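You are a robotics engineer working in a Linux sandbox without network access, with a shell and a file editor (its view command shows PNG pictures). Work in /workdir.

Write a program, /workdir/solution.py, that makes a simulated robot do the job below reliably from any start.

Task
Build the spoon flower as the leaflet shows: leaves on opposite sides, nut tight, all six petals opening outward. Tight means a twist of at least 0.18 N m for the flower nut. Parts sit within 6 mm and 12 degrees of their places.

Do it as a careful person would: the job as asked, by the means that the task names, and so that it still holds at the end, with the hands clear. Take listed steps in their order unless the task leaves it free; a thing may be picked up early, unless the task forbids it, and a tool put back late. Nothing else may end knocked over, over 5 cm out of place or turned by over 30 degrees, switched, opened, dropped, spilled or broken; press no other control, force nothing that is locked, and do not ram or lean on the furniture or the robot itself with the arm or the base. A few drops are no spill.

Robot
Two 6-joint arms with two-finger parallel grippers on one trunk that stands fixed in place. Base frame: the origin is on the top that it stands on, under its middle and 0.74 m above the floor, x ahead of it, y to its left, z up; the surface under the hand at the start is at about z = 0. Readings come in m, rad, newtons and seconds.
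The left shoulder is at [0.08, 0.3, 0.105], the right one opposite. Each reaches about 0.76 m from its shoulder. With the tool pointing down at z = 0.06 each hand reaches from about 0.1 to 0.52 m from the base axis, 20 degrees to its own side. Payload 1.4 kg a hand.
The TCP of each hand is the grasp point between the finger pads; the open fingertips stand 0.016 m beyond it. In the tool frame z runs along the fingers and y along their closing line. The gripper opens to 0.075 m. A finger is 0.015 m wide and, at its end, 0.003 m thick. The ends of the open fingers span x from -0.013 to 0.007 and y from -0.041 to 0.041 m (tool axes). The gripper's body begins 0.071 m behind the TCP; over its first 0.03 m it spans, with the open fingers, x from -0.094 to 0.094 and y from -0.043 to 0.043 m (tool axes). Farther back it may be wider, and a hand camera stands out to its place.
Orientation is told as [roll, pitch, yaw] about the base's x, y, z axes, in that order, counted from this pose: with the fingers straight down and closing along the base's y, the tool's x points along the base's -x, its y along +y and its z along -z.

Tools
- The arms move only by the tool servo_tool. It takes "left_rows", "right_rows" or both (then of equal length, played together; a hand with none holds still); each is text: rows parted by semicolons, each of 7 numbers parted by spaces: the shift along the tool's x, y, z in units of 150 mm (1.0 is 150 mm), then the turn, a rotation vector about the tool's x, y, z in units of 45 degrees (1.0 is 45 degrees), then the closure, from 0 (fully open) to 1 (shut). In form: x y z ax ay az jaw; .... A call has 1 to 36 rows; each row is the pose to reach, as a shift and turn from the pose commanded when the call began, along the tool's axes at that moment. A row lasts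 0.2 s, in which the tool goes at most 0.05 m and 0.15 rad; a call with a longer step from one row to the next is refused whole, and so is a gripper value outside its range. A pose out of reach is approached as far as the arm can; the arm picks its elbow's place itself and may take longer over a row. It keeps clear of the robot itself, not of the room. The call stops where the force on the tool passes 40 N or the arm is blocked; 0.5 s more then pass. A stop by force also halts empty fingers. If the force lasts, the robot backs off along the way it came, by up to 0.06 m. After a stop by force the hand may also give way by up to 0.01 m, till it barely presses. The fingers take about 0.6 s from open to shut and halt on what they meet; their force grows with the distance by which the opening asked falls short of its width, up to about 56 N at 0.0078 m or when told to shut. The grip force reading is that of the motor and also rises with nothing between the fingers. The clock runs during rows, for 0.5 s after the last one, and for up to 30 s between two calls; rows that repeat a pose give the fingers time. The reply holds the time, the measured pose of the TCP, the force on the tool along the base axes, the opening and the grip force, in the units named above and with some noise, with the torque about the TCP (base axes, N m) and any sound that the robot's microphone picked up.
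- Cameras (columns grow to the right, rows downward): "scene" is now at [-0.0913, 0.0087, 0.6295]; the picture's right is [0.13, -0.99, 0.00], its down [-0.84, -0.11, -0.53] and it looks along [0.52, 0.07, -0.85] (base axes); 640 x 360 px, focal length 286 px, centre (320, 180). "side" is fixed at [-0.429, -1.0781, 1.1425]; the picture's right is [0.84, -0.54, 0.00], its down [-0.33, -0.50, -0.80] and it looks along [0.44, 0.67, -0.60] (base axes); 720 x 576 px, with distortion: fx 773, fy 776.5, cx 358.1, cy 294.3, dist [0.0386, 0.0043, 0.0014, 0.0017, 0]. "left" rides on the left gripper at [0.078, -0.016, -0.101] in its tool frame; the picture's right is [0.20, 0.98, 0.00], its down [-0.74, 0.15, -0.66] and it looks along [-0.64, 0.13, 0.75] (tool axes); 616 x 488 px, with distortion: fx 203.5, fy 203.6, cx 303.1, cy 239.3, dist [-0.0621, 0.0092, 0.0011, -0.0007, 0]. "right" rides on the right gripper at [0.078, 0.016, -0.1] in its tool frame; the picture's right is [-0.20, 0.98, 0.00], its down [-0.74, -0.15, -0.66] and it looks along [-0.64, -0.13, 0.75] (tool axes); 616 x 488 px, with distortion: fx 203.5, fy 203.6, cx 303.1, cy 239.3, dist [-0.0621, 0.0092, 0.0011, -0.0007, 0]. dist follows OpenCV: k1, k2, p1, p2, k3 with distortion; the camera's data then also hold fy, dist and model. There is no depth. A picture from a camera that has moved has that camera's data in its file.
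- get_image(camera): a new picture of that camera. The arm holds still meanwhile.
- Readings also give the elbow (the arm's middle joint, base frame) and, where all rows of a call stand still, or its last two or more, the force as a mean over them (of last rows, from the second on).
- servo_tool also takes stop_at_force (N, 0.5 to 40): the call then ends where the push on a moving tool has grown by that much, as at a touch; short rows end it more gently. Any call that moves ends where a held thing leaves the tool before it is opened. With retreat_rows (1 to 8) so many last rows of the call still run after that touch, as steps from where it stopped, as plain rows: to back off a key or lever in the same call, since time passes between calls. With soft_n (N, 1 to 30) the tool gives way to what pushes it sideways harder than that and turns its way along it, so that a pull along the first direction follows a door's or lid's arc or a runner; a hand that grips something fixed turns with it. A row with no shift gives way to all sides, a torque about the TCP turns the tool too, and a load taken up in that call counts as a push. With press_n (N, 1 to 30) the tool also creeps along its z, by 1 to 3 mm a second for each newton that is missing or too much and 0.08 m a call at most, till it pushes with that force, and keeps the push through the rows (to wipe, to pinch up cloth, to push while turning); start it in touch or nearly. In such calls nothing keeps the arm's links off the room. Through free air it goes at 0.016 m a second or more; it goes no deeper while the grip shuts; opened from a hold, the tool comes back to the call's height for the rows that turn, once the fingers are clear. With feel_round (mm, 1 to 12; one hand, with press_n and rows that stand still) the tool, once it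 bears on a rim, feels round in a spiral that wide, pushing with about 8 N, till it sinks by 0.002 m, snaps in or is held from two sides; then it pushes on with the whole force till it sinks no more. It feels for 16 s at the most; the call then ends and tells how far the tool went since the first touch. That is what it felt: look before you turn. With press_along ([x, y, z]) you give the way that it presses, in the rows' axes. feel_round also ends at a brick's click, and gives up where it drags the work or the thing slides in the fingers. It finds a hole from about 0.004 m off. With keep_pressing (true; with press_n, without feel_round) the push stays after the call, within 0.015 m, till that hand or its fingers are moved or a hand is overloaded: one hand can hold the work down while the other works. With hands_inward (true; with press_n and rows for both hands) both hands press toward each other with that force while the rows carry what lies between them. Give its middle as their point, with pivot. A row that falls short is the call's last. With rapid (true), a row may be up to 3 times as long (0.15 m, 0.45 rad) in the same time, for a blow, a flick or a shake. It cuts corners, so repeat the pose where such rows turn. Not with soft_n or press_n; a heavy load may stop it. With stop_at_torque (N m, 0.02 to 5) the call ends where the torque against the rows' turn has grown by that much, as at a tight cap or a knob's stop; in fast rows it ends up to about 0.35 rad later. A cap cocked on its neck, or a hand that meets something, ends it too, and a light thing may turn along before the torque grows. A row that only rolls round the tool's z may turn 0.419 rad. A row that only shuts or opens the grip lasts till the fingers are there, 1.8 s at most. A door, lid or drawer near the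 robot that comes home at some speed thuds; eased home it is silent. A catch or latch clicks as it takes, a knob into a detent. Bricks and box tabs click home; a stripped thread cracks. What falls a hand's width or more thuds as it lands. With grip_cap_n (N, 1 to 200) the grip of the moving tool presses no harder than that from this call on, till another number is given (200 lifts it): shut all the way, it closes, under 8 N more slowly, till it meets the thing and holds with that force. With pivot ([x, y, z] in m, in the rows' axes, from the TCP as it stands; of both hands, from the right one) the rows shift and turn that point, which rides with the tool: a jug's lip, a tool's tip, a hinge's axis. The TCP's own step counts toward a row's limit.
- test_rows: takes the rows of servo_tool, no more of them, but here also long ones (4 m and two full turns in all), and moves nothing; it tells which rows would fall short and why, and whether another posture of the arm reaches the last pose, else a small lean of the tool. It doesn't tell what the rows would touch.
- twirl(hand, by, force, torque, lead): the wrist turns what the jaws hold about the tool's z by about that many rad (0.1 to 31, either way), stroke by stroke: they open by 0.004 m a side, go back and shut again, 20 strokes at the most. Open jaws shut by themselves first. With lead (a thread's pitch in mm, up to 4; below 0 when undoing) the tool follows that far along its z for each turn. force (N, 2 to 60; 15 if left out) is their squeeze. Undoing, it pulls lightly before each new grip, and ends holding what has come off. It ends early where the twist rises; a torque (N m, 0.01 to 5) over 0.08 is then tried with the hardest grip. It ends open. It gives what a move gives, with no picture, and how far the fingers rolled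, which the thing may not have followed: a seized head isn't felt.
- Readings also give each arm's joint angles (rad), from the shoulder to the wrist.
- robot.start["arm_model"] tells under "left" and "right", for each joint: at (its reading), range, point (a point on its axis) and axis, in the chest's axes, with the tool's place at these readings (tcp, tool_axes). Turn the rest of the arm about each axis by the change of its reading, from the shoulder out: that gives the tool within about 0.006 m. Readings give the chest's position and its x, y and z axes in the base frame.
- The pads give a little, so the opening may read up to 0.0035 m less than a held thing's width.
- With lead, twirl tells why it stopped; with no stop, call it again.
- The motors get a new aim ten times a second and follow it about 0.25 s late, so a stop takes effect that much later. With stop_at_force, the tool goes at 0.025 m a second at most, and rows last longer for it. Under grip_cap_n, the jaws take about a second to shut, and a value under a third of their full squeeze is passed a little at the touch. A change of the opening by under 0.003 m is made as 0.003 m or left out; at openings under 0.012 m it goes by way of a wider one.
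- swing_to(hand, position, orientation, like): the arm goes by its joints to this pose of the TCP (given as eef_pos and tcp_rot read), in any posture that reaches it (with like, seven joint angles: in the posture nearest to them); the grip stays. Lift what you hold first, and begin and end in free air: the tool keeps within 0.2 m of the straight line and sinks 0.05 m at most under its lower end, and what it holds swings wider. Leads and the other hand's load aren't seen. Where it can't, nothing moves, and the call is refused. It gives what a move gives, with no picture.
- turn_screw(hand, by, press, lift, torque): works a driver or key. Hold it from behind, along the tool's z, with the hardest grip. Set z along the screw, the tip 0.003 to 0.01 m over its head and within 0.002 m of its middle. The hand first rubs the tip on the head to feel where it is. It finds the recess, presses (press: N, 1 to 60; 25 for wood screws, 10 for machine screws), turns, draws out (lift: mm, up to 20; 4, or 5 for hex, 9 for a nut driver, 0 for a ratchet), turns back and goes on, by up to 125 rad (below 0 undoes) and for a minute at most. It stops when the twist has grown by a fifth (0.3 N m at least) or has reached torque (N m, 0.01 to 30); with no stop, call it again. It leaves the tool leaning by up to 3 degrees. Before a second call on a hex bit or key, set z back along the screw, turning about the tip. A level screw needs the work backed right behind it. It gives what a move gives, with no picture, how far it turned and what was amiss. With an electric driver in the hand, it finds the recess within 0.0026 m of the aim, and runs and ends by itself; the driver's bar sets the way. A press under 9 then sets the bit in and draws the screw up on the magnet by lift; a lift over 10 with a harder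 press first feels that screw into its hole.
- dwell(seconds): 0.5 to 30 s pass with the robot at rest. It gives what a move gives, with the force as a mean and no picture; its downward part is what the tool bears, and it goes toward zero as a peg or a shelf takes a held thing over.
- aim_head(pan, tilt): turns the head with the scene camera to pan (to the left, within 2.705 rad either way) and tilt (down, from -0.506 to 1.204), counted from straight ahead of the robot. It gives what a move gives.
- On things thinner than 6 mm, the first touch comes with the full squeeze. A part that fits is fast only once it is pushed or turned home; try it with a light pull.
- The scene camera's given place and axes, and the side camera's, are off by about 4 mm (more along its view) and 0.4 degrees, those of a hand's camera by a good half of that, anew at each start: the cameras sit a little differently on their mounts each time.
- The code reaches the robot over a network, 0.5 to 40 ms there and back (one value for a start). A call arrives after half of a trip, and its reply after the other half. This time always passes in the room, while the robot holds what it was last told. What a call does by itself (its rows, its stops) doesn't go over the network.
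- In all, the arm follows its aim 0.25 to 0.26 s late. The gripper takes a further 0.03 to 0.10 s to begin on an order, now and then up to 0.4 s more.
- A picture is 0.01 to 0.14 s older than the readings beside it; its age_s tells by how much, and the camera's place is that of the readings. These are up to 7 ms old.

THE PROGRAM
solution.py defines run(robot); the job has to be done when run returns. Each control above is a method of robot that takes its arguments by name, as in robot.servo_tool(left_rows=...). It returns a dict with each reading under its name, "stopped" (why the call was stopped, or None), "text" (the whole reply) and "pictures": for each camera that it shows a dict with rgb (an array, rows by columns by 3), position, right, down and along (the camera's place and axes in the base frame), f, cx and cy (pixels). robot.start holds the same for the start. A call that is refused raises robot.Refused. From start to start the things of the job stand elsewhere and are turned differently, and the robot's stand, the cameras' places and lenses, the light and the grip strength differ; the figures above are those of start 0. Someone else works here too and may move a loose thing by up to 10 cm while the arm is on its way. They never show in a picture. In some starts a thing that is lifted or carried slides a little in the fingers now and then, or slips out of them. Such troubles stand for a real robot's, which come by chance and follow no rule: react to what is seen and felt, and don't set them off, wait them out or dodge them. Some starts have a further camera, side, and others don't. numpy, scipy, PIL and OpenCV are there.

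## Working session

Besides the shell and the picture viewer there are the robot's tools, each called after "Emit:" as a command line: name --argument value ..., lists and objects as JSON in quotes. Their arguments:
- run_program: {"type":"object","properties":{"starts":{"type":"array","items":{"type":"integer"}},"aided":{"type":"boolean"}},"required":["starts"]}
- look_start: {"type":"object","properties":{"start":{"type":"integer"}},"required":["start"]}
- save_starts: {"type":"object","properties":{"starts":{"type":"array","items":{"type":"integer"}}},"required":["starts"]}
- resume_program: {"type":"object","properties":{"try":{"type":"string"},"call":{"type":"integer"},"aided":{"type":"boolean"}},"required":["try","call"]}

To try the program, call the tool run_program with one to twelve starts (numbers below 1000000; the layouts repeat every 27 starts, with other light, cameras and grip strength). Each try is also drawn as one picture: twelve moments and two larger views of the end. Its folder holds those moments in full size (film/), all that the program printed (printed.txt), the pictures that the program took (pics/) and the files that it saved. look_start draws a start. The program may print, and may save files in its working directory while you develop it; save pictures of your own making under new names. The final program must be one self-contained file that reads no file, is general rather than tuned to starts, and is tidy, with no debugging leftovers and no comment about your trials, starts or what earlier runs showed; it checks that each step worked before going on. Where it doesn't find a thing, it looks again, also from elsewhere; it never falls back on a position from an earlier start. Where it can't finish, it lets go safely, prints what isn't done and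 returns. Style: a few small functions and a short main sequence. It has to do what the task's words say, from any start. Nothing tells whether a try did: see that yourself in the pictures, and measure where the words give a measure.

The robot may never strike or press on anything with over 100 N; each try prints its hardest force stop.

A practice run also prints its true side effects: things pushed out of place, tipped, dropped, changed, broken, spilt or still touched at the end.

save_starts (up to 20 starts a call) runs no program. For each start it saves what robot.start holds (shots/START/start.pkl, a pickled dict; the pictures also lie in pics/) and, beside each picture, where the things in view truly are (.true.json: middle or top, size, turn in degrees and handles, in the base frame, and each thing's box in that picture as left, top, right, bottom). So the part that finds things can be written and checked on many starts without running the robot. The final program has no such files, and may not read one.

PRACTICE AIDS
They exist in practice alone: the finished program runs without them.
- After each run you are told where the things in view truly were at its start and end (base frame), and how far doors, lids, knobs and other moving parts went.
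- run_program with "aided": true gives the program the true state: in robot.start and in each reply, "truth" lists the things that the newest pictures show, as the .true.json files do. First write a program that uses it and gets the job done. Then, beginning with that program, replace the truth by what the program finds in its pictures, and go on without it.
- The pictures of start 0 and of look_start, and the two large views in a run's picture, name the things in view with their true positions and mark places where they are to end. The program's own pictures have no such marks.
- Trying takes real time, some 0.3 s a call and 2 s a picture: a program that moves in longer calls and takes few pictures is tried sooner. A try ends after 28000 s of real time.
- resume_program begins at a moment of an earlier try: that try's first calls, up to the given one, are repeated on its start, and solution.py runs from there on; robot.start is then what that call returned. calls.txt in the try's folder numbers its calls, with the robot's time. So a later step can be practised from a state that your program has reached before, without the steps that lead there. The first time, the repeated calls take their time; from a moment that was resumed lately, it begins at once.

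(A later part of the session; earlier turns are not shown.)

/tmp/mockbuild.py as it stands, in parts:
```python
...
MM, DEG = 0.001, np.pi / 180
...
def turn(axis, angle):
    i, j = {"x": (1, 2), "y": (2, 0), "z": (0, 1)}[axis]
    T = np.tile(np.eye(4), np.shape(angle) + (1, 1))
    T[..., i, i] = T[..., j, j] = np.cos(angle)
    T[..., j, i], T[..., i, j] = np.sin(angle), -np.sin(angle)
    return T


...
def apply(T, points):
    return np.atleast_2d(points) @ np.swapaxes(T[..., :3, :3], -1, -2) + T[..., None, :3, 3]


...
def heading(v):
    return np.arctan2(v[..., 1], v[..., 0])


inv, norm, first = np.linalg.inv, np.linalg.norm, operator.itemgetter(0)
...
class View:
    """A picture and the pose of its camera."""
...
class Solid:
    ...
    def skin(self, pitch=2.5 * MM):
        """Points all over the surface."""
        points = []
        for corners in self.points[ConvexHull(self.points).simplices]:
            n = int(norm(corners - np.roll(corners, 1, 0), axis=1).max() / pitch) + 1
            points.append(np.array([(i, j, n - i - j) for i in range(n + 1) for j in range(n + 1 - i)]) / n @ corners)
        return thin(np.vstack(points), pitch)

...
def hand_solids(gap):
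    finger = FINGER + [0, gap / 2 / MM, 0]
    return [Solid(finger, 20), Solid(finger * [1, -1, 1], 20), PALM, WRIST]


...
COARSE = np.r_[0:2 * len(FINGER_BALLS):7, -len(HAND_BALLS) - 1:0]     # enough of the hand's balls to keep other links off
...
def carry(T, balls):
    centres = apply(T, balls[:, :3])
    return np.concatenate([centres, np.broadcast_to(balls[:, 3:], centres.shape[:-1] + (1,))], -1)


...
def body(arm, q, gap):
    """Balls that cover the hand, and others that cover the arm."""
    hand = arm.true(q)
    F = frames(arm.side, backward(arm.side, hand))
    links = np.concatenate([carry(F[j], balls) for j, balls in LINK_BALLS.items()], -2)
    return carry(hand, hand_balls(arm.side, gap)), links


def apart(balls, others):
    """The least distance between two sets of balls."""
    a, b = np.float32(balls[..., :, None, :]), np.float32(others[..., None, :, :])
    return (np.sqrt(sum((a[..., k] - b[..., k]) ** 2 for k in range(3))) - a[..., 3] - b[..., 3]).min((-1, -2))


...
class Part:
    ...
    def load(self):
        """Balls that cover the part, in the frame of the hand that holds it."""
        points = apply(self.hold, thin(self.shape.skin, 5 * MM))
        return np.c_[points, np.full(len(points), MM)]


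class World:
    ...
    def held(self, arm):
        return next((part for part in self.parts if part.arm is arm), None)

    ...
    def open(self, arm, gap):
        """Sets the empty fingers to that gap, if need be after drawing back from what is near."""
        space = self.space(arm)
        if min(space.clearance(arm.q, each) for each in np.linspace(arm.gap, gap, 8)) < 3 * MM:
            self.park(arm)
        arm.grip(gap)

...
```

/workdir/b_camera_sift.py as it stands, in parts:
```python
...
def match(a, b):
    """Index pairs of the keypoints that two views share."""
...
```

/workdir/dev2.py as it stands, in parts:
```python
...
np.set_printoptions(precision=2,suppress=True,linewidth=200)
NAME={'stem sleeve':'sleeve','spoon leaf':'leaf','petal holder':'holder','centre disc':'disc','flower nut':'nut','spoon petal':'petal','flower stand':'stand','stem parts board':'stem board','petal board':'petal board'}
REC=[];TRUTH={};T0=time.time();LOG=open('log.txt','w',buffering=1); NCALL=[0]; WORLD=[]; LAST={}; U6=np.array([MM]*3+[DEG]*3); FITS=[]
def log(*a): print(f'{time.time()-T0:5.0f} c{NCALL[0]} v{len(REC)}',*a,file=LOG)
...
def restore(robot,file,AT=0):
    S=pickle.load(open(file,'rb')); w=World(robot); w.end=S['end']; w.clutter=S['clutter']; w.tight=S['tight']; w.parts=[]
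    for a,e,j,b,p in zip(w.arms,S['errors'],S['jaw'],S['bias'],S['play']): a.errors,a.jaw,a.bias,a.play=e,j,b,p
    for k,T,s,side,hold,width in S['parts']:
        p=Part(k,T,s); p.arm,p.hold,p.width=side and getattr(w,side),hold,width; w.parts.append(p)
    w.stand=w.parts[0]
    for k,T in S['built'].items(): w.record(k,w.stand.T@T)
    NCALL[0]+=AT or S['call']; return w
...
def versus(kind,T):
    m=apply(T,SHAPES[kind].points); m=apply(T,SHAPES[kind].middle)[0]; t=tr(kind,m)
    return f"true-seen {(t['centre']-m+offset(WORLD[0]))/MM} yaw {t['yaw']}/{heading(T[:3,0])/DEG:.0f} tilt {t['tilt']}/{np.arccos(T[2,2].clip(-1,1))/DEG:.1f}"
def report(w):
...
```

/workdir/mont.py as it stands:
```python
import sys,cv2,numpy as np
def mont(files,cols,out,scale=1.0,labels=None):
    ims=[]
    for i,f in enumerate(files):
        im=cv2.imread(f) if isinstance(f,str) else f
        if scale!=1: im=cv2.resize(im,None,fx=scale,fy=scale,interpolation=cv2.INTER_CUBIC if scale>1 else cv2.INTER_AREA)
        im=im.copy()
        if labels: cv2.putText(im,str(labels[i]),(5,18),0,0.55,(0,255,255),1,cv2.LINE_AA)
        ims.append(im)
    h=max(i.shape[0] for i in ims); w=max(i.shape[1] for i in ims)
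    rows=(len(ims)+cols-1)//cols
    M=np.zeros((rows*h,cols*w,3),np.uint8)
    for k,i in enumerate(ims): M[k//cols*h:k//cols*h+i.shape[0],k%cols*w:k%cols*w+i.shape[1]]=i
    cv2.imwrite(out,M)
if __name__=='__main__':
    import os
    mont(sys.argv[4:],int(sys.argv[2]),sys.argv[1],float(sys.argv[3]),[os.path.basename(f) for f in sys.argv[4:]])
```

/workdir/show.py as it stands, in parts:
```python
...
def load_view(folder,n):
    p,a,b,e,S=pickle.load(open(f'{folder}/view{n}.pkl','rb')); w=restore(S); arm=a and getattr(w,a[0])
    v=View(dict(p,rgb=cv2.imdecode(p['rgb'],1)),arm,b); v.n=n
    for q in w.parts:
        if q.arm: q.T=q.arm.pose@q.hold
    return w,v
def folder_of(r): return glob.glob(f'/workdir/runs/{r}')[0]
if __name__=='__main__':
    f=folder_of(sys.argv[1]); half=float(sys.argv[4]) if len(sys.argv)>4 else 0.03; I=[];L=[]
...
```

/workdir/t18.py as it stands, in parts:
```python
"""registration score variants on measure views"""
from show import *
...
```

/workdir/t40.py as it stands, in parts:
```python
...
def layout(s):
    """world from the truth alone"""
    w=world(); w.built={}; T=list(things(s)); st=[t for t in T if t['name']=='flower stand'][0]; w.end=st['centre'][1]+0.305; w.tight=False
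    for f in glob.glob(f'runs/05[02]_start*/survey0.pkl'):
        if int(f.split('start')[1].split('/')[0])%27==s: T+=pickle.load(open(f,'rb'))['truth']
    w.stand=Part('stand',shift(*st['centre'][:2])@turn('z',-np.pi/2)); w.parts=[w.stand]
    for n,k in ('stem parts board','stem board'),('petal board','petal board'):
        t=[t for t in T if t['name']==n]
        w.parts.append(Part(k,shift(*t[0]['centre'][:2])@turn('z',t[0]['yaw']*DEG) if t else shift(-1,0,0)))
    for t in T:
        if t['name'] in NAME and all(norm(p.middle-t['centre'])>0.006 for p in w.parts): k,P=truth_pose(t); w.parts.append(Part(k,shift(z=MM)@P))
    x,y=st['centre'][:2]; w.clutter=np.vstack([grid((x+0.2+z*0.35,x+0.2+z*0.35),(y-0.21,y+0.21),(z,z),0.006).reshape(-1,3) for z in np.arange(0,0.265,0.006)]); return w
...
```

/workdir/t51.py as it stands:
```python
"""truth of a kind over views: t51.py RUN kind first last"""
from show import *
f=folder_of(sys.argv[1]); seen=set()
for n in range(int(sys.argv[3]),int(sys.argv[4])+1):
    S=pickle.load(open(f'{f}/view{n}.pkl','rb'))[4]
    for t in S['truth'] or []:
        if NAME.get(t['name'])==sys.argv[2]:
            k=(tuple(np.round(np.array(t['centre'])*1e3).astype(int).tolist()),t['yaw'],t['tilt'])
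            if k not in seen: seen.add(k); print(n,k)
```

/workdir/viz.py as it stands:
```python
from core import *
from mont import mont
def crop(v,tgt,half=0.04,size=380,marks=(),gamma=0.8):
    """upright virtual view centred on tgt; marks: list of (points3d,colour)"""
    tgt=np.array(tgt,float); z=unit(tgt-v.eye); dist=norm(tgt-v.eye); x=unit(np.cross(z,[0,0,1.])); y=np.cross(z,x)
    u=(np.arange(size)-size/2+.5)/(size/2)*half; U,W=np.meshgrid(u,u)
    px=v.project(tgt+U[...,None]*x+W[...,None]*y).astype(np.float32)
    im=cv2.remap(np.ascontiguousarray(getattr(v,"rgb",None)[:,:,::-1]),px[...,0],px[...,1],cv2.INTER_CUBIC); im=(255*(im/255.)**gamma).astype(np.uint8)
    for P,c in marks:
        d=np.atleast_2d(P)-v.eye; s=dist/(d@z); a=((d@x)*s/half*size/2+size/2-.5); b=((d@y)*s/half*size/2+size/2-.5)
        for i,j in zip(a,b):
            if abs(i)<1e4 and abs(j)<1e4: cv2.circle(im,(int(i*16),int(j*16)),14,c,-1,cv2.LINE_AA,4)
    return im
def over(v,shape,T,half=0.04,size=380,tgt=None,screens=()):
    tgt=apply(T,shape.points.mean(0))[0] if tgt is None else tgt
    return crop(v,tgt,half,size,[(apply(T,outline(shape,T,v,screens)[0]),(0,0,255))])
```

```bash
cd /workdir; sh() { grep -vE "closer|found|near|tour|firm" runs/057_start$1/log.txt | awk -v a=$2 -v b=$3 '{c=substr($2,2)+0} c>=a && c<=b' | sed -E 's/true-seen/ts/; s/  */ /g; s/^ ?[0-9]+ c[0-9]+ //; s/\[([0-9]+ )+([0-9]+ [0-9]+)\] off/[\2]/; s/measure //; s/press 1.5/P/' | cut -c1-150; }; grep "MOUNT 11" runs/057_start101/log.txt; sh 101 0 9999 | awk '/MOUNT 11/,/MOUNT 12/' | sed -n '5,32p;44,60p'
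```

```text
 2299 c1316 v230 MOUNT 11 petal
v231 put left [ 235.73 -118.48 0.38]
v231 take left petal [ 194.46 -131.82 3.16] tilt 2 rel 60 merit 11.9
v232 closed [52 55] gap 34.3 moved [ 0.09 1.72 0.75 -0.35 0.12 0.38] miss [-0.1 0. 0.27]
v236 inspect [61 57 61 60 57 61 61 61 60] hold [ 1.7 -0.5 -0.6 -1.4 0.8 -0.6] ts [ 1.13 0.14 -0.65] yaw -101.0/-102 tilt 114/115.1 19
v236 enter [-11.69 -23.05 113.4 28.65 25.37 14.42]
v239 [21 30] [ 7.29 -0.86 9.71 -0.33 -5.03 0.03] hold [-3.3 -0.5 1.8 0. -5.6 -0. ] ts [-1.81 2.17 -1.97] yaw -39.0/-39 tilt 1/5.0
v242 [16 31] [0.06 2.3 6.57 0.34 1.07 0.01] hold [-0.1 0.7 -0.7 0. 1.5 -0. ] ts [-1.1 1.12 -0.79] yaw -39.0/-39 tilt 4/1.1
v245 [58 45] [-1.34 -0.42 2.13 -0.15 0.04 0.06] hold [ 1.4 0.3 0. 0. -0.2 0. ] ts [-0.99 0.64 0.27] yaw -39.0/-39 tilt 2/0.2
v248 [21 37] [-1.62 0.55 2.87 -0.11 0.47 0.11] hold [ 0.1 0.2 -0.2 0. -0. 0. ] ts [-0.61 -0.1 -0.32] yaw -39.0/-39 tilt 2/0.5
v251 [57 39] [ 0. -0.12 4.75 0.05 -0.23 0.18] hold [-0.1 0.2 -0.1 0. -0.2 0. ] ts [-1.03 0.22 -0.45] yaw -39.0/-39 tilt 2/0.2
v251 P [-0.9 -0.5 0.4]
v254 [56 39] [-0.26 -1.27 -0.88 -0.14 0.06 -0.17] hold [-0.2 -0.2 0. 0. 0. 0. ] ts [-0.25 1.06 0.29] yaw -39.0/-39 tilt 2/0.2
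v254 P [ 0.2 -0.8 1.9]
v257 [23 33] [ 1.55 -1.23 -1.39 0.01 -0.33 -0.25] hold [-0.6 -0.8 0.3 0. -0.1 0. ] ts [-0.39 1.1 -0.34] yaw -40.0/-39 tilt 1/0.3
v260 [57 34] [-0.08 -0.29 3.07 -0.06 0.18 0.15] hold [ 0.9 -0.5 0.5 0. -0. 0. ] ts [-1.11 0.41 0.38] yaw -39.0/-39 tilt 2/0.2
v260 P [-0.5 -0.1 -0.1]
v263 [20 37] [-0.7 -0. -0.58 -0.06 0.58 0. ] hold [-0.7 0.5 -0.4 -0. 0.5 0. ] ts [-0.98 0.01 0.18] yaw -40.0/-39 tilt 2/0.6
v266 [56 33] [ 1.44 0.23 4.08 0.08 -0.34 -0.01] hold [ 0.2 0.4 -0.3 0. -0.3 0. ] ts [-1.25 0.87 -0.81] yaw -39.0/-39 tilt 1/0.4
v266 P [-0.3 0.7 0.5]
v269 [21 33] [ 0.78 0.25 -0.79 -0.05 -0.03 0.21] hold [-0.3 0. -0. -0. 0. 0. ] ts [-1.02 1.44 -0.83] yaw -39.0/-39 tilt 2/0.1
v269 P [0.5 0.3 1.7]
v272 [23 36] [ 1.29 0.84 -2.23 0.04 0.14 0.01] hold [ 0.6 0.3 0.2 -0. 0.5 -0. ] ts [-0.78 0.48 -0.33] yaw -39.0/-39 tilt 1/0.1
v275 [21 33] [-0.4 1.19 2.82 -0.12 0.11 -0.06] hold [ 0.5 0.2 0.2 0. 0.1 -0. ] ts [-0.74 0.06 0.6 ] yaw -39.0/-39 tilt 1/0.2
v275 P [-1.2 1. -0.1]
v278 [57 45] [-1.69 2.07 -0.92 -0.07 0.29 0.12] hold [-0.6 0.9 -0.2 0. 0. -0. ] ts [-1.41 -1.38 0.41] yaw -39.0/-39 tilt 1/0.3
v278 P [0.4 1. 2.5]
v281 [56 39] [-0.08 2.66 -0.79 0.28 -0.16 0.22] hold [-0.2 0.1 -0.1 0. 0.1 0. ] ts [-1.67 -0.86 0.12] yaw -39.0/-39 tilt 1/0.3
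v284 [61 40] [-1.25 -1.67 5.28 -0.03 0.12 -0.07] hold [-0.5 -0.9 0.2 0. 0.1 0. ] ts [-1.24 0.8 -0.85] yaw -39.0/-39 tilt 1/0.1
v308 [62 35] [-1.1 0.31 4.39 -0.01 0.07 0.02] hold [-0.2 -1.2 0.1 0. 0.2 -0. ] ts [-1.59 0.32 -0.98] yaw -39.0/-39 tilt 1/0.1
v311 [56 45] [-1.41 1.55 3.25 -0.05 -0.05 -0.09] hold [ 0.2 0.3 0.4 0. -0.1 -0. ] ts [-2.06 0.12 0.12] yaw -39.0/-39 tilt 1/0.1
v311 P [0.5 1.1 0.7]
v314 [56 42] [-1.76 3.12 -0.26 0.16 0.07 0.25] hold [-0.4 0.4 -0.3 -0. 0.1 0. ] ts [-1.83 -0.25 -0.33] yaw -39.0/-39 tilt 1/0.2
v317 [20 22] [-2.41 -1.07 3.95 -0.03 0.14 -0.02] hold [ 0.8 0.3 -0.9 0. 0.1 0. ] ts [-0.74 -0.41 -0.51] yaw -39.0/-39 tilt 1/0.1
v320 [57 32] [-1.64 -2.29 2.93 -0.04 -0.08 -0.07] hold [ 0.8 -0.9 0.4 0. -0.1 0. ] ts [-0.44 -0.05 0.43] yaw -39.0/-39 tilt 1/0.1
v323 [63 45] [-1.89 -2.07 4.02 -0.03 0.49 -0.19] hold [-0.2 -0.1 -0.2 -0. 0.4 0. ] ts [ 0.35 -0.11 0.54] yaw -39.0/-39 tilt 1/0.5
v326 [59 48] [-1.29 -1.69 5.31 -0.01 0.07 0.04] hold [-0.5 -0.3 -0.1 0. 0.1 0. ] ts [-0.18 -0.26 -0.89] yaw -39.0/-39 tilt 1/0.1
v326 P [0.9 0.2 0.5]
v329 [55 46] [-0.12 -1.85 -2.14 0.23 -0.89 0.07] hold [ 0.6 -1.4 0.4 0. -1. -0. ] ts [0.6 0.32 0.21] yaw -39.0/-39 tilt 1/0.9
v329 P [ 0.7 -1.5 -0.4]
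v332 [58 49] [ 0.32 -2.03 -3.57 0.27 -0.15 -0.36] hold [-0.3 -0.3 -0.1 -0. 0.4 0. ] ts [ 1.11 1.19 -0.09] yaw -40.0/-40 tilt 1/0.3
v332 lowered [ 0.25 -0.61 -0.47 -0. 0.01 0.14] [0.8 0.9]
v334 mounted 342
v334 MOUNT 12 petal
```

```bash
cd /workdir; cat t16.py; cat src/c_shapes.py
```

```text
"""replay one measure: t16.py RUN first [n] ; shows the views before and after registration"""
from show import *
f=folder_of(sys.argv[1]); I=[];L=[]
for n0 in map(int,sys.argv[2].split(',')):
    w,v=load_view(f,n0); V=[v]
    for n in range(n0+1,n0+(int(sys.argv[3]) if len(sys.argv)>3 else 3)):
        p,a,b,e,S=pickle.load(open(f'{f}/view{n}.pkl','rb')); arm=getattr(w,a[0]); keep=arm.play,arm.gap; arm.play,arm.gap=a[1:]; V.append(View(dict(p,rgb=cv2.imdecode(p['rgb'],1)),arm,b)); arm.play,arm.gap=keep
    part=w.held(w.left); it=iter(V); w.look=lambda a:next(it); w.follow=lambda *a:0; T0=w.left.pose@part.hold; E=[x.eye.copy() for x in V]
    try: T=measure(w,part,[w.right.pose]*(len(V)-1))
    except Failed as e: print(e); T=w.left.pose@part.hold
    print(n0,untwist(inv(w.stand.T)@T)[:3]/MM,'r',norm((inv(w.stand.T)@T)[:2,3])/MM,'view shifts',[((x.eye-e)/MM).round(1) for x,e in zip(V,E)])
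    for k,v in enumerate(V):
        c=T[:3,3]; scr=[(hand_solids(w.left.gap),w.left.pose)]
        I.append(crop(v,c,0.03,400)); L.append(f'{n0+k} {v.arm.side} {norm(v.eye-c):.2f}')
        I.append(crop(v,c,0.03,400,[(apply(T,outline(part.shape,T,v,scr+[(w.stand.shape.solids,w.stand.T)])[0]),(0,0,255)),(apply(w.stand.T,outline(w.stand.shape,w.stand.T,v,scr+[(part.shape.solids,T)])[0]),(0,255,0))])); L.append('')
mont(I[0::2]+I[1::2],len(I)//2 if len(I)<9 else 3,'/workdir/v/a.png',1,L[0::2]+L[1::2])
# ---------------------------------------------------------------- shapes, in millimetres

def thin(points, pitch):
    return points[np.unique(np.round(points / pitch), axis=0, return_index=True)[1]]


class Solid:
    """A convex body with points along its edges."""

    def __init__(self, points, pitch=2.0):
        self.points = np.asarray(points, float) * MM
        hull = ConvexHull(self.points)
        self.planes = np.unique(hull.equations.round(7), axis=0)
        rows = []
        for a, (corners, neighbours) in enumerate(zip(hull.simplices, hull.neighbors)):
            for k, b in enumerate(neighbours):
                if a < b and hull.equations[a, :3] @ hull.equations[b, :3] < 0.99999:
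                    p, q = self.points[np.delete(corners, k)]
                    if np.cross(*hull.equations[[a, b], :3]) @ (q - p) < 0:
                        p, q = q, p
                    n = max(1, round(norm(q - p) / (pitch * MM)))
                    rows += [(p + (q - p) * (i + 0.5) / n, unit(q - p), *hull.equations[[a, b], :3]) for i in range(n)]
        self.edges = np.array(rows)

    def skin(self, pitch=2.5 * MM):
        """Points all over the surface."""
        points = []
        for corners in self.points[ConvexHull(self.points).simplices]:
            n = int(norm(corners - np.roll(corners, 1, 0), axis=1).max() / pitch) + 1
            points.append(np.array([(i, j, n - i - j) for i in range(n + 1) for j in range(n + 1 - i)]) / n @ corners)
        return thin(np.vstack(points), pitch)

    def placed(self, T):
        solid = copy.copy(self)
        solid.points, solid.planes = apply(T, self.points), self.planes @ inv(T)
        return solid

    def hides(self, eye, points, margin):
        """Which of the points lie behind this body, grown by the margin."""
        height = self.planes[:, :3] @ eye + self.planes[:, 3] - margin
        rate = (points - eye) @ self.planes[:, :3].T
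        with np.errstate(divide="ignore", invalid="ignore"):
            t = -height / rate
        return np.where(rate < 0, t, 0).max(1) < np.where(rate >= 0, t, 1).min(1).clip(max=1)


def box(x, y, z):
    return np.array(list(itertools.product(x, y, z)), float)


def ring(radius, z, n=24, phase=0.0):
    angle = phase + np.arange(n) * 2 * np.pi / n
    return np.c_[radius * np.cos(angle), radius * np.sin(angle), np.full(n, z)]


def drum(radius, low, high, n=24, phase=0.0):
    return np.r_[ring(radius, low, n, phase), ring(radius, high, n, phase)]


FINGER = np.array([(6.5, 0, 16), (-8.5, 0, 16), (6.5, 3, 16), (-8.5, 3, 16), (6.5, 0, -70), (6.5, 23, -70),
                   (-85, 0, -70), (-85, 23, -70)], float)
PALM = Solid(box((-105, 5), (-45, 45), (-110, -68)), 20)
WRIST = Solid(drum(31, -200, -105, 12) - [44, 0, 0], 20)


@functools.lru_cache(64)
def hand_solids(gap):
    finger = FINGER + [0, gap / 2 / MM, 0]
    return [Solid(finger, 20), Solid(finger * [1, -1, 1], 20), PALM, WRIST]


class Shape:
    """A thing: convex solids and the rims of the holes in their tops."""

    def __init__(self, solids, rims=()):
        self.solids = [Solid(points) for points in solids]
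        self.points = np.vstack([s.points for s in self.solids])
        lids = [Solid(np.r_[rim, rim - [0, 0, 10]], 1.5).edges for rim in rims]
        self.middle = (self.points.min(0) + self.points.max(0)) / 2
        self.skin = np.vstack([s.skin() for s in self.solids])
        self.edges = np.vstack([s.edges for s in self.solids] + [e[(abs(e[:, 1, 2]) < 0.5) & (e[:, 0, 2] > e[:, 0, 2].mean())]
                                                                 for e in lids])

    def joined(self, other, T):
        """The same with another shape on it in that pose."""
        both = copy.copy(self)
        edges = other.edges @ T[:3, :3].T + np.outer([1, 0, 0, 0], T[:3, 3])
        both.solids, both.edges = self.solids + [solid.placed(T) for solid in other.solids], np.r_[self.edges, edges]
        both.points, both.skin = np.r_[self.points, apply(T, other.points)], np.r_[self.skin, apply(T, other.skin)]
        return both

    def near(self, point, radius):
        """The same with only the edges around that point."""
        piece = copy.copy(self)
        piece.edges = self.edges[norm(self.edges[:, 0] - point, axis=1) < radius]
        return piece


def bar(p, q, width, thickness):
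    """A bar between two points (x, z)."""
    across = unit(np.array([q[1] - p[1], 0, p[0] - q[0]])) * thickness / 2
    return [np.array([x, y, z]) + side * across for x, z in (p, q) for y in (-width / 2, width / 2) for side in (-1, 1)]


def bowl(frame, length, width, egg):
    """A spoon's bowl with its rim in the frame's x-y plane."""
    x, y, _ = ring(1, 0, 36).T
    rim = np.c_[x * length / 2, y * width / 2 * (1 - egg * x), 0 * x]
    return apply(frame, np.vstack([rim * k - [0, 0, 8.3 * (1 - k ** 2.2)] for k in (1, 0.85, 0.6, 0.25)]) * MM) / MM


def hexagon(radius, low, high):
    """A six-sided prism with a flat toward x."""
    return drum(radius, low, high, 6, np.pi / 6)


def six(points):
    return list(apply(turn("z", np.arange(6) * np.pi / 3), points))


BOWLS = {"leaf": shift(0.0593, 0, 0.0293) @ turn("y", -32 * DEG), "petal": shift(0.0238, 0, 0.0539) @ turn("y", -50.7 * DEG)}
PEGS = (-110, -55), (-110, 0), (-110, 55), (-50, 55), (20, 55), (100, -45), (100, 40)
SHAPES = {
    "stand": Shape([np.r_[drum(55, 0, 16, 48), ring(52, 20, 48)], hexagon(4.65, 20, 169), np.r_[drum(3.9, 169, 188), ring(3, 189)]]),
    "petal board": Shape([box((-135, 135), (-75, 75), (1.5, 9))]
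                         + [box((x - 3, x + 3), (y - 5, y + 5), (10, 22.5)) for x in (-105, -15, 75) for y in (-40, 40)]),
    "stem board": Shape([box((-140, 140), (-85, 85), (1.5, 9))] + [box((x - 12, x + 12), (23, 31), (10, 19.5)) for x in (-50, 20)]
                        + [drum(3.5, 10, 22, 12) + [x, y, 0] for x, y in PEGS]),
    "sleeve": Shape([drum(8, 0, 36)], [ring(5.2, 36)]),
    "leaf": Shape([hexagon(10.4, 0, 12), bar((9, 3.8), (33.5, 12.8), 6, 2), bowl(BOWLS["leaf"], 63.5, 35.7, 0.16)],
                  [ring(4.8, 12, 6, np.pi / 6)]),
    "holder": Shape([drum(26.8, 0, 4.4, 36), hexagon(12.5, 4, 18)] + six(box((17.8, 24.2), (-5.3, 5.3), (4.3, 18.3))),
                    [ring(4.8, 18, 6, np.pi / 6)]),
    "disc": Shape([drum(15, 0, 8, 36)], [ring(4.5, 8)]),
    "nut": Shape([drum(7.8, 0, 13), np.r_[drum(12.5, 14, 25), drum(11.5, 13, 26)]], [ring(4, 26)]),
    "petal": Shape([box((-1, 1), (-3.2, 3.2), (0, 24.8)), bar((0, 24.8), (7.3, 32.8), 6.2, 1.8), bowl(BOWLS["petal"], 57.7, 36.7, 0.14)]),
}
```

```bash
cd /workdir; OMP_NUM_THREADS=1 python3 t16.py 057_start92 235 && echo ok; python3 t51.py 057_start92 petal 232 248 | grep -E ", 2[0-9][0-9]\)"
```

```text
235 [-10.97 -16.78 175.27] r 20.050367230478944 view shifts [array([-0.2, -0.4,  0.7]), array([0.4, 1.4, 0. ]), array([ 0.1,  0.7, -1.4])]
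ok
232 ((323, 377, 218), -156.0, 1)
235 ((324, 377, 213), -155.0, 1)
237 ((326, 378, 214), -155.0, 1)
238 ((323, 376, 211), -156.0, 1)
241 ((323, 377, 212), -155.0, 1)
243 ((325, 379, 214), -155.0, 1)
246 ((323, 377, 211), -155.0, 1)
247 ((324, 379, 208), -155.0, 1)
```

View /workdir/v/a.png

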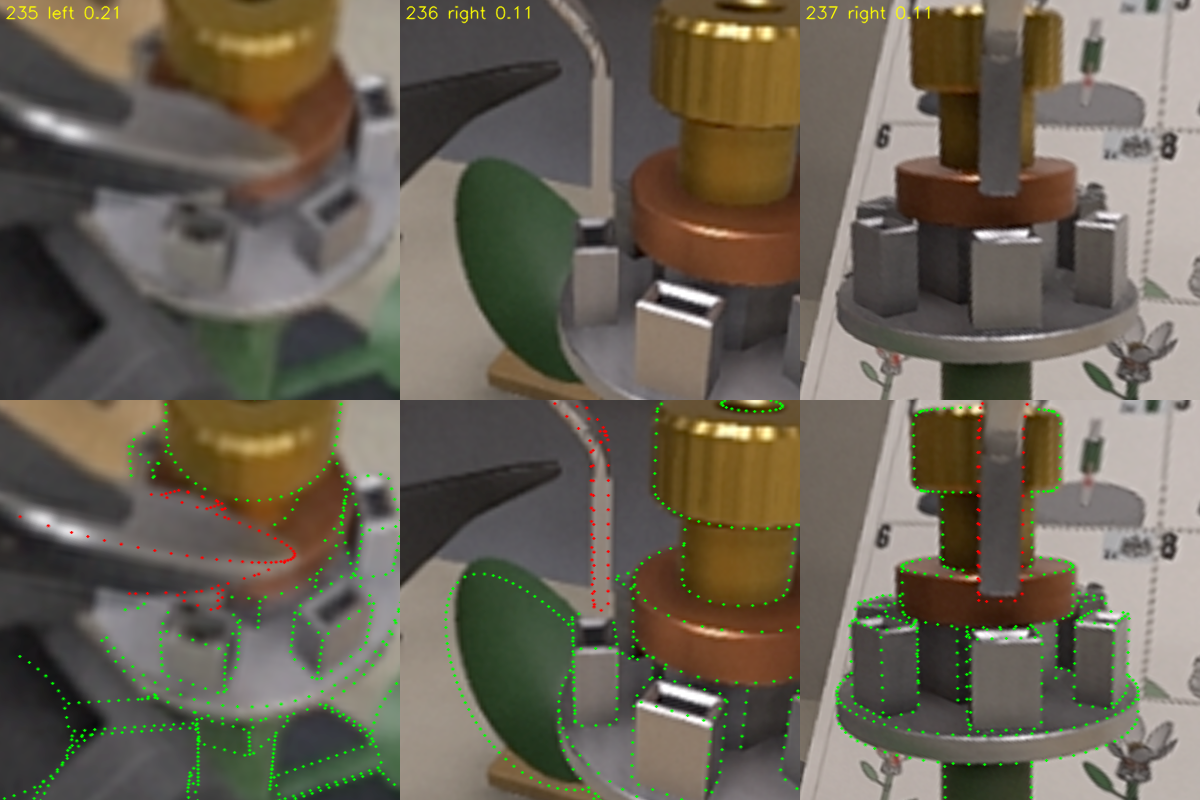

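```bash
cd /workdir; cat > t52.py <<'E'
"""fine distance between the hands at recorded views: t52.py RUN first last"""
from show import *
np.set_printoptions(precision=1,suppress=True,linewidth=200)
def surf(arm):
    P=np.vstack([s.skin(3*MM) for s in hand_solids(round(arm.gap,3))]); return apply(arm.pose,P)
f=folder_of(sys.argv[1])
for n in range(int(sys.argv[2]),int(sys.argv[3])+1):
    S=pickle.load(open(f'{f}/view{n}.pkl','rb'))[4]; w=restore(S); l,r=w.arms
    (hl,ll),(hr,lr)=body(l,l.q,l.gap),body(r,r.q,r.gap); p=w.held(l)
    d=norm(hl[:,None,:3]-hr[None,:,:3],axis=-1)-hl[:,None,3]-hr[None,:,3]; i,j=np.unravel_index(d.argmin(),d.shape)
    print(n,'coarse %.0f fine %.0f (%d,%d) solid %.0f'%(apart(hl[COARSE],hr[COARSE])/MM,d.min()/MM,i,j,cKDTree(surf(l)).query(surf(r))[0].min()/MM),'links %.0f %.0f %.0f'%(apart(hl,lr)/MM,apart(ll,hr)/MM,apart(ll,lr)/MM),'load %.0f'%(apart(carry(l.pose,p.load()),hr)/MM if p else 0),'ql',l.q/DEG,'qr',r.q/DEG)
E
export OMP_NUM_THREADS=1; python3 t52.py 057_start92 232 240; python3 t52.py 057_start88 318 323;  python3 t52.py 057_start101 236 241
```

```text
232 coarse 414 fine 414 (98,98) solid 453 links 497 324 428 load 468 ql [ 42.8 -23.8 106.3  69.7  28.3 -70.8] qr [ 23.6 -23.2 152.7  52.1 -74.6  99.8]
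233 coarse 43 fine 38 (40,60) solid 38 links 121 98 139 load 22 ql [ 42.8 -23.8 106.3  69.7  28.3 -70.8] qr [ 69.4  59.9  62.8 -69.7  24.6  66.6]
234 coarse 10 fine 10 (0,70) solid 7 links 46 99 123 load 5 ql [ 42.8 -23.8 106.3  69.7  28.3 -70.8] qr [  71.6   57.6   46.7   -7.6  -12.3 -111. ]
235 coarse 5 fine 5 (0,70) solid 3 links 41 100 124 load 2 ql [ 42.6 -24.5 108.   68.2  27.9 -71.3] qr [  71.6   57.6   46.7   -7.6  -12.3 -111. ]
236 coarse 5 fine 5 (0,70) solid 3 links 41 100 124 load 2 ql [ 42.6 -24.5 108.   68.2  27.9 -71.3] qr [  71.6   57.6   46.7   -7.6  -12.3 -111. ]
237 coarse 41 fine 30 (40,20) solid 31 links 122 96 137 load 17 ql [ 42.6 -24.5 108.   68.2  27.9 -71.3] qr [ 69.5  62.5  61.7 -69.6  24.7  66.3]
238 coarse 42 fine 30 (40,20) solid 31 links 121 96 137 load 17 ql [ 42.9 -24.5 108.3  68.3  28.4 -71. ] qr [ 69.5  62.5  61.7 -69.6  24.7  66.3]
239 coarse 42 fine 30 (40,20) solid 31 links 121 96 137 load 17 ql [ 42.9 -24.5 108.3  68.3  28.4 -71. ] qr [ 69.5  62.5  61.7 -69.6  24.7  66.3]
240 coarse 14 fine 14 (2,70) solid 10 links 48 99 122 load 9 ql [ 42.9 -24.5 108.3  68.3  28.4 -71. ] qr [  71.6   59.2   46.    -8.   -12.9 -110. ]
318 coarse 27 fine 24 (98,65) solid 49 links 109 94 146 load 65 ql [ 37.  -24.7 104.6  58.1 -11.2 -75.8] qr [  67.    68.5   46.   -54.4  -20.4 -101.2]
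319 coarse 27 fine 24 (98,65) solid 49 links 109 94 146 load 65 ql [ 37.  -24.7 104.6  58.1 -11.2 -75.8] qr [  67.    68.5   46.   -54.4  -20.4 -101.2]
320 coarse 85 fine 85 (98,90) solid 94 links 59 39 126 load 118 ql [ 37.  -24.7 104.6  58.1 -11.2 -75.8] qr [68.6 54.2 49.8 11.8 -7.5 94.1]
321 coarse 78 fine 78 (98,90) solid 89 links 55 40 122 load 112 ql [ 37.  -25.2 106.5  57.5 -11.2 -75.7] qr [68.6 54.2 49.8 11.8 -7.5 94.1]
322 coarse 78 fine 78 (98,90) solid 89 links 55 40 122 load 112 ql [ 37.  -25.2 106.5  57.5 -11.2 -75.7] qr [68.6 54.2 49.8 11.8 -7.5 94.1]
323 coarse 19 fine 16 (98,65) solid 45 links 104 89 146 load 68 ql [ 37.  -25.2 106.5  57.5 -11.2 -75.7] qr [  67.    68.    46.8  -54.4  -20.4 -101.3]
236 coarse 281 fine 281 (81,83) solid 277 links 312 314 342 load 292 ql [-11.6 -23.3 114.   28.   25.5  14.6] qr [ 54.5 -44.5 141.7  28.3 -11.1  -8.5]
237 coarse 55 fine 54 (40,88) solid 45 links 108 170 222 load 37 ql [-11.6 -23.3 114.   28.   25.5  14.6] qr [ 39.4  34.4  91.4 -10.1 -42.6  78.6]
238 coarse 35 fine 35 (42,88) solid 27 links 86 161 206 load 30 ql [-11.6 -23.3 114.   28.   25.5  14.6] qr [ 40.1  47.3  58.5  27.8 -47.4  57.1]
239 coarse 33 fine 32 (44,88) solid 25 links 86 159 200 load 26 ql [-12.6 -20.3 109.9  33.6  23.2  16.4] qr [ 40.1  47.3  58.5  27.8 -47.4  57.1]
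240 coarse 33 fine 32 (44,88) solid 25 links 86 159 200 load 26 ql [-12.6 -20.3 109.9  33.6  23.2  16.4] qr [ 40.1  47.3  58.5  27.8 -47.4  57.1]
241 coarse 54 fine 53 (40,35) solid 43 links 111 169 216 load 33 ql [-12.6 -20.3 109.9  33.6  23.2  16.4] qr [ 39.3  34.3  91.4  -9.8 -42.4  78.4]
```

```bash
cd /workdir; OMP_NUM_THREADS=1 python3 t16.py 057_start101 248 && echo ok
```

```text
248 [ 13.02  16.48 174.75] r 21.00348304611205 view shifts [array([0.6, 0.2, 0.3]), array([0.2, 0.9, 0.3]), array([0.4, 0. , 0.4])]
ok
```

View /workdir/v/a.png

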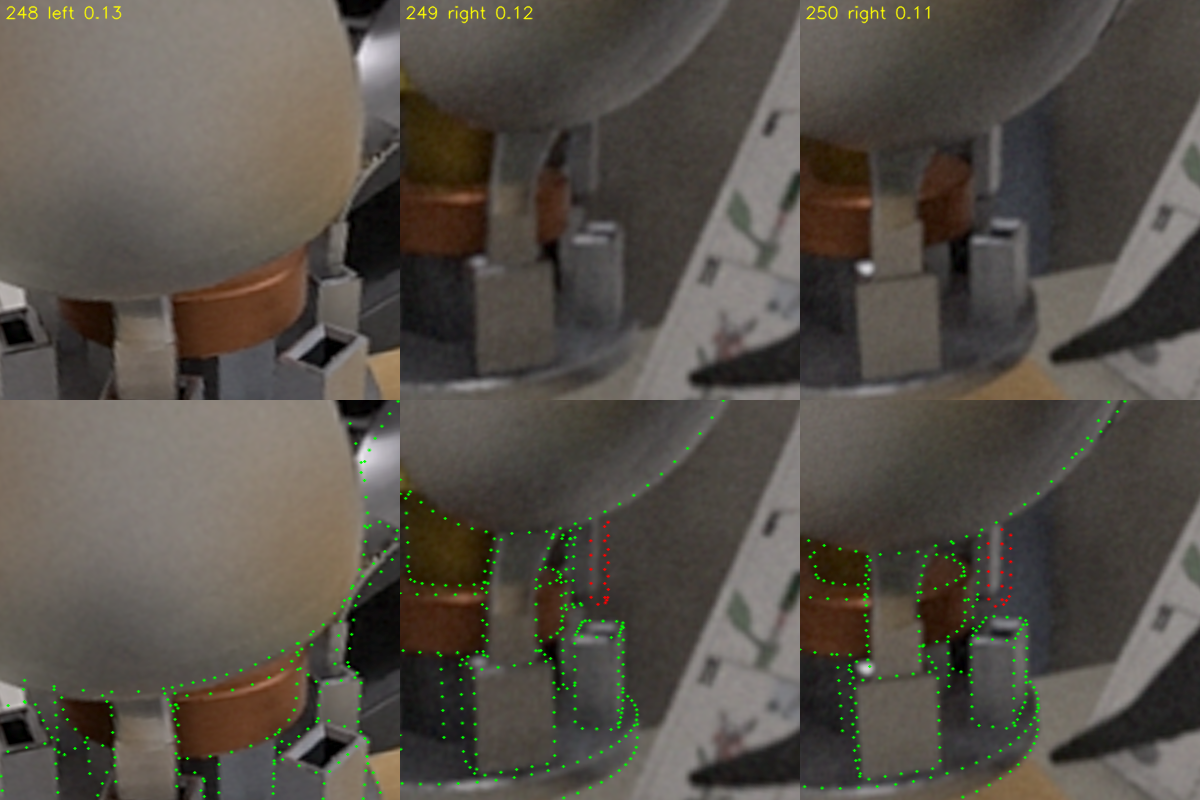

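```bash
cd /workdir; cat > lg.sh <<'E'
#!/bin/bash
# lg.sh RUN fromcall tocall : compact log
grep -vE "closer|found|near|tour|firm" /workdir/runs/$1/log.txt | awk -v a=${2:-0} -v b=${3:-99999} '{c=substr($2,2)+0} c>=a && c<=b' | sed -E 's/true-seen/ts/; s/  */ /g; s/^ ?[0-9]+ //; s/\[([0-9]+ )+([0-9]+ [0-9]+)\] off/[\2]/; s/measure //; s/press 1.5/P/' | cut -c1-${W:-160}
E
chmod +x lg.sh; ./lg.sh 057_start88 1900 | tail -9; echo; ./lg.sh 057_start92 1500 1600 | tail -9; echo; ./lg.sh 057_start83 | grep -E "FAILED|STOP|SURVEY|MOUNT 1[0-9]|confirm (5|7)" 
```

```text
c1920 v417 [55 37] [ 0.31 -1.46 6.71 -0.11 0.05 0.33] hold [-0.5 0.2 -2.6 0. -0.2 0. ] ts [ 2.47 1.6 -0.3 ] yaw -157.0/-155 tilt 4/0.1
c1930 v420 [41 45] [-1.09 -0.16 3.37 0.3 -0.03 -0.11] hold [0.5 0.6 0.4 0. 0.1 0. ] ts [ 2.79 1.78 -0.99] yaw -157.0/-155 tilt 3/0.3
c1933 v420 P [-0.5 -0.7 0.1]
c1941 v423 [36 42] [-0.86 -1.54 -1.37 -0.05 -0.22 -0.08] hold [-0.5 -0.5 0.3 0. -0.1 0. ] ts [ 2.36 1.79 -0.32] yaw -157.0/-155 tilt 4/0.2
c1944 v423 P [-1.4 -0.6 -1.2]
c1950 v426 [37 42] [ 0.15 -0.44 -4.86 0.94 -0.48 -0.77] hold [-0.4 -0.6 0.2 0. 1.2 0. ] ts [ 3.03 2.32 -0.91] yaw -158.0/-156 tilt 5/1.1
c1952 v426 lowered [-0.45 0.33 0.39 0.09 0.17 -0.09] [0.7 1.4]
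c1971 v430 FAILED in mount the petal is not in its place ['mount'] [] []
c1971 v430 END [0, 1, 2, 3, 4, 5, 6, 7, 8, 9] True cpu 512 MB 439

c1535 v319 [29 48] [-0.72 1.92 2.68 -0.03 -0.08 -0.01] hold [-0.5 1.2 0.9 0. -0.1 0. ] ts [ 0.67 0.82 -0.32] yaw -155.0/-154 tilt 2/0.1
c1545 v322 [29 21] [-3.01 -6.67 3.88 -6.47 0.42 4.73] hold [ 1.7 -0.8 2.1 0. -8.1 0. ] ts [ 2.87 -1.52 2. ] yaw -155.0/-149 tilt 1/6.5
c1556 v325 [29 54] [ 0.58 9.14 6.42 5.93 -0.15 -4.33] hold [-0.9 1.7 -1.5 -0. 7.2 -0. ] ts [1.85 0.83 0.2 ] yaw -159.0/-158 tilt 6/5.9
c1559 v325 P [-0.8 0.8 -1.3]
c1568 v328 [29 41] [-1.3 0.05 -1.74 0.29 -0.46 0.04] hold [-0.4 -1.5 -0.8 0. 0.4 0. ] ts [ 0.84 0.59 -1.04] yaw -154.0/-154 tilt 2/0.5
c1571 v328 P [-0.9 1.2 -2. ]
c1578 v331 [32 43] [-0.42 -0.83 -5.8 -0.17 -0.5 0.37] hold [-0.2 0.1 -0.2 0. -0.1 0. ] ts [ 1.81 0.57 -0.99] yaw -154.0/-153 tilt 3/0.5
c1580 v331 lowered [-0.92 -0.84 1.72 -0.18 0.52 0.12] [1.2 2.5]
c1599 v335 FAILED in mount the petal is not in its place ['mount'] [] []

c134 v43 SURVEY stand [357.81 294.67 0.17] yaw -91 ho63/1/0 pe71/1/1 pe70/0/0 pe69/0/0 pe69/0/0 pe69/1/0 pe62/0/-0 le82/0/-0 le80/1/0 sl79/0/0 sl79/1/0 sl77/1/-
c426 v96 STOP servo_tool None {'left_contact_force': [0.4, -0.7, -0.1], 'left_wrist_torque': [-0.06, 0.04, 0.02], 'left_finger_force': 34.8, 'right_contact_forc
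c428 v96 STOP servo_tool None {'left_contact_force': [-1.1, 0.8, -1.3], 'left_wrist_torque': [-0.01, -0.07, -0.02], 'left_finger_force': 34.6, 'left hand out of
c429 v96 FAILED in enter the left arm fell short ['enter', 'settle', 'wiggle', '_shook', 'send'] [] []
c898 v151 STOP servo_tool stopped in row 9 (left hand): the torque grew by the amount asked; the commanded pose is now the measured one {'left_contact_force': [
c1115 v191 MOUNT 10 petal
c1122 v192 FAILED in close_on the petal is no longer where it was ['close_on'] [12 14] []
c1264 v232 SURVEY stand [357.81 294.67 0.17] yaw -91 pe70/1/1 pe69/1/0 pe68/1/0 pe63/0/-0 214
c1277 v236 MOUNT 10 petal
c1399 v257 MOUNT 11 petal
c1519 v275 MOUNT 12 petal
c1519 v275 FAILED in fetch there is no petal that can be taken ['fetch'] [] []
c1652 v315 SURVEY stand [357.81 294.67 0.17] yaw -91 pe69/1/0 pe59/0/-0 215
c1666 v319 MOUNT 12 petal
c1666 v319 FAILED in fetch there is no petal that can be taken ['fetch'] [] []
c1806 v359 SURVEY stand [357.81 294.67 0.17] yaw -91 pe70/0/0 pe61/0/-0 270
c1818 v363 MOUNT 12 petal
c1818 v363 FAILED in fetch there is no petal that can be taken ['fetch'] [] []
```

```bash
cd /workdir; cat core.py | head -20; cat > t53.py <<'E'
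"""benchmark of measure on recorded petal measures: t53.py RUN.. ; prints the error of the middle (radial, tangential) against truth"""
from show import *
import re,core
np.set_printoptions(precision=1,suppress=True,linewidth=200)
def cases(run,kinds=('petal',)):
    f=folder_of(run); kind=None; last=0; step=None
    for l in open(f+'/log.txt'):
        m=re.match(r' *\d+ c\d+ v(\d+) +(\w+) ?(\d*) ?(\w*)',l)
        if not m: continue
        n=int(m[1])
        if m[2]=='MOUNT': kind=m[4]; step=int(m[3])
        if m[2]=='measure' and kind in kinds: yield f,step,list(range(last,n))
        last=n
def load(f,ns):
    w,v=load_view(f,ns[0]); V=[v]; tru=[]
    for n in ns[1:]:
        p,a,b,e,S=pickle.load(open(f'{f}/view{n}.pkl','rb')); arm=getattr(w,a[0]); keep=arm.play,arm.gap; arm.play,arm.gap=a[1:]; V.append(View(dict(p,rgb=cv2.imdecode(p['rgb'],1)),arm,b)); arm.play,arm.gap=keep; tru+=S['truth'] or []
    tru=(w.truth or [])+tru; part=w.held(w.left)
    t=[t for t in tru if NAME.get(t['name'])==part.kind and norm(t['centre']-part.middle)<0.012]
    S=pickle.load(open(f+'/survey0.pkl','rb')); st=[x for x in S['truth'] if x['name']=='flower stand'][0]
    return w,V,part,t and dict(t[-1],centre=np.mean([x['centre'] for x in t],0)+(w.stand.T[:3,3]-st['centre'])*[1,1,0]+[0,0,0.001])
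def replay(w,V,part,fn):
    it=iter([copy.copy(v) for v in V]); w.look=lambda a:next(it); w.follow=lambda *a:0; hold=part.hold
    try: T=fn(w,part,[w.right.pose]*(len(V)-1))
    except Failed as e: T=None
    part.hold=hold; return T
def err(w,part,T,t):
    if T is None: return np.full(3,np.nan)
    d=apply(T,part.shape.middle)[0]-t['centre']; return (turn('z',-heading(T[:3,0]))[:3,:3]@d)/MM
if __name__=='__main__':
    import importlib; fns=[measure]+([getattr(importlib.import_module('variants'),x) for x in os.environ['V'].split()] if 'V' in os.environ else [])
    for run in sys.argv[1:]:
        R={}
        for f,step,ns in cases(run):
            if len(R.get(step,[]))>=10: continue
            w,V,part,t=load(f,ns)
            if t: R.setdefault(step,[]).append([err(w,part,replay(w,V,part,fn),t) for fn in fns])
        for step,E in R.items():
            E=np.array(E); print(run[4:],step,len(E),' | '.join(f'{np.nanmean(E[:,k,:2],0)} max {np.nanmax(norm(E[:,k,:2],axis=1)):.1f}' for k in range(len(fns))),flush=True)
E
export OMP_NUM_THREADS=1; (timeout 550 python3 t53.py 057_start88 057_start101 057_start82 057_start106 > /tmp/a.txt 2>&1 & timeout 550 python3 t53.py 057_start83 057_start86 057_start92 057_start95 > /tmp/b.txt 2>&1; wait); cat /tmp/a.txt /tmp/b.txt
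```

```text
import glob
for _f in sorted(glob.glob('/workdir/src/*.py')): exec(compile(open(_f).read(),_f,'exec'))
np.set_printoptions(precision=2,suppress=True,linewidth=200)
_vinit=View.__init__
def _keep(s,p,*a): _vinit(s,p,*a); s.rgb=p['rgb']
View.__init__=_keep
start88 8 6 [-0.6  0.1] max 1.0
start88 9 4 [-0.4 -0.1] max 1.0
start88 10 10 [2.3 0.5] max 3.2
start101 8 3 [-0.2 -0. ] max 0.4
start101 9 6 [-0.   0.1] max 0.4
start101 10 4 [ 0.2 -0.4] max 0.7
start101 11 10 [1.2 0. ] max 2.8
start101 12 8 [ 0.4 -1.4] max 3.7
start101 13 4 [ 0.2 -0.1] max 0.5
start82 8 6 [-0.1  0.1] max 0.8
start82 9 3 [ 0.  -0.1] max 0.4
start106 8 4 [0.5 0. ] max 0.9
start106 9 3 [-0.3 -0.3] max 0.9
start83 8 3 [0.4 0.1] max 0.6
start83 9 4 [-0.3  0.6] max 0.8
start83 10 4 [-0.1 -0.4] max 0.7
start83 11 3 [-0.3  0.5] max 0.8
start86 8 5 [-0.5 -0.1] max 1.0
start86 9 4 [ 0.4 -0.8] max 1.9
start86 10 4 [ 0.  -0.7] max 0.9
start86 11 3 [-0.1  0.6] max 1.0
start86 12 6 [-0.  -0.3] max 1.1
start92 8 10 [ 0.4 -0. ] max 1.6
start95 8 3 [-0.3 -0.6] max 1.0
start95 9 3 [-0.1 -0.1] max 0.6
start95 10 4 [ 0.3 -0.1] max 0.7
start95 11 4 [-0.6 -0.5] max 1.1
```

```bash
cd /workdir; OMP_NUM_THREADS=1 python3 t16.py 057_start88 327 && echo ok
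```

```text
327 [  8.43 -19.24 174.01] r 21.005656488193157 view shifts [array([-1.1, -0.3,  0.1]), array([-2.2, -1.4,  3.3]), array([-1.3, -0.8,  3.4])]
ok
```

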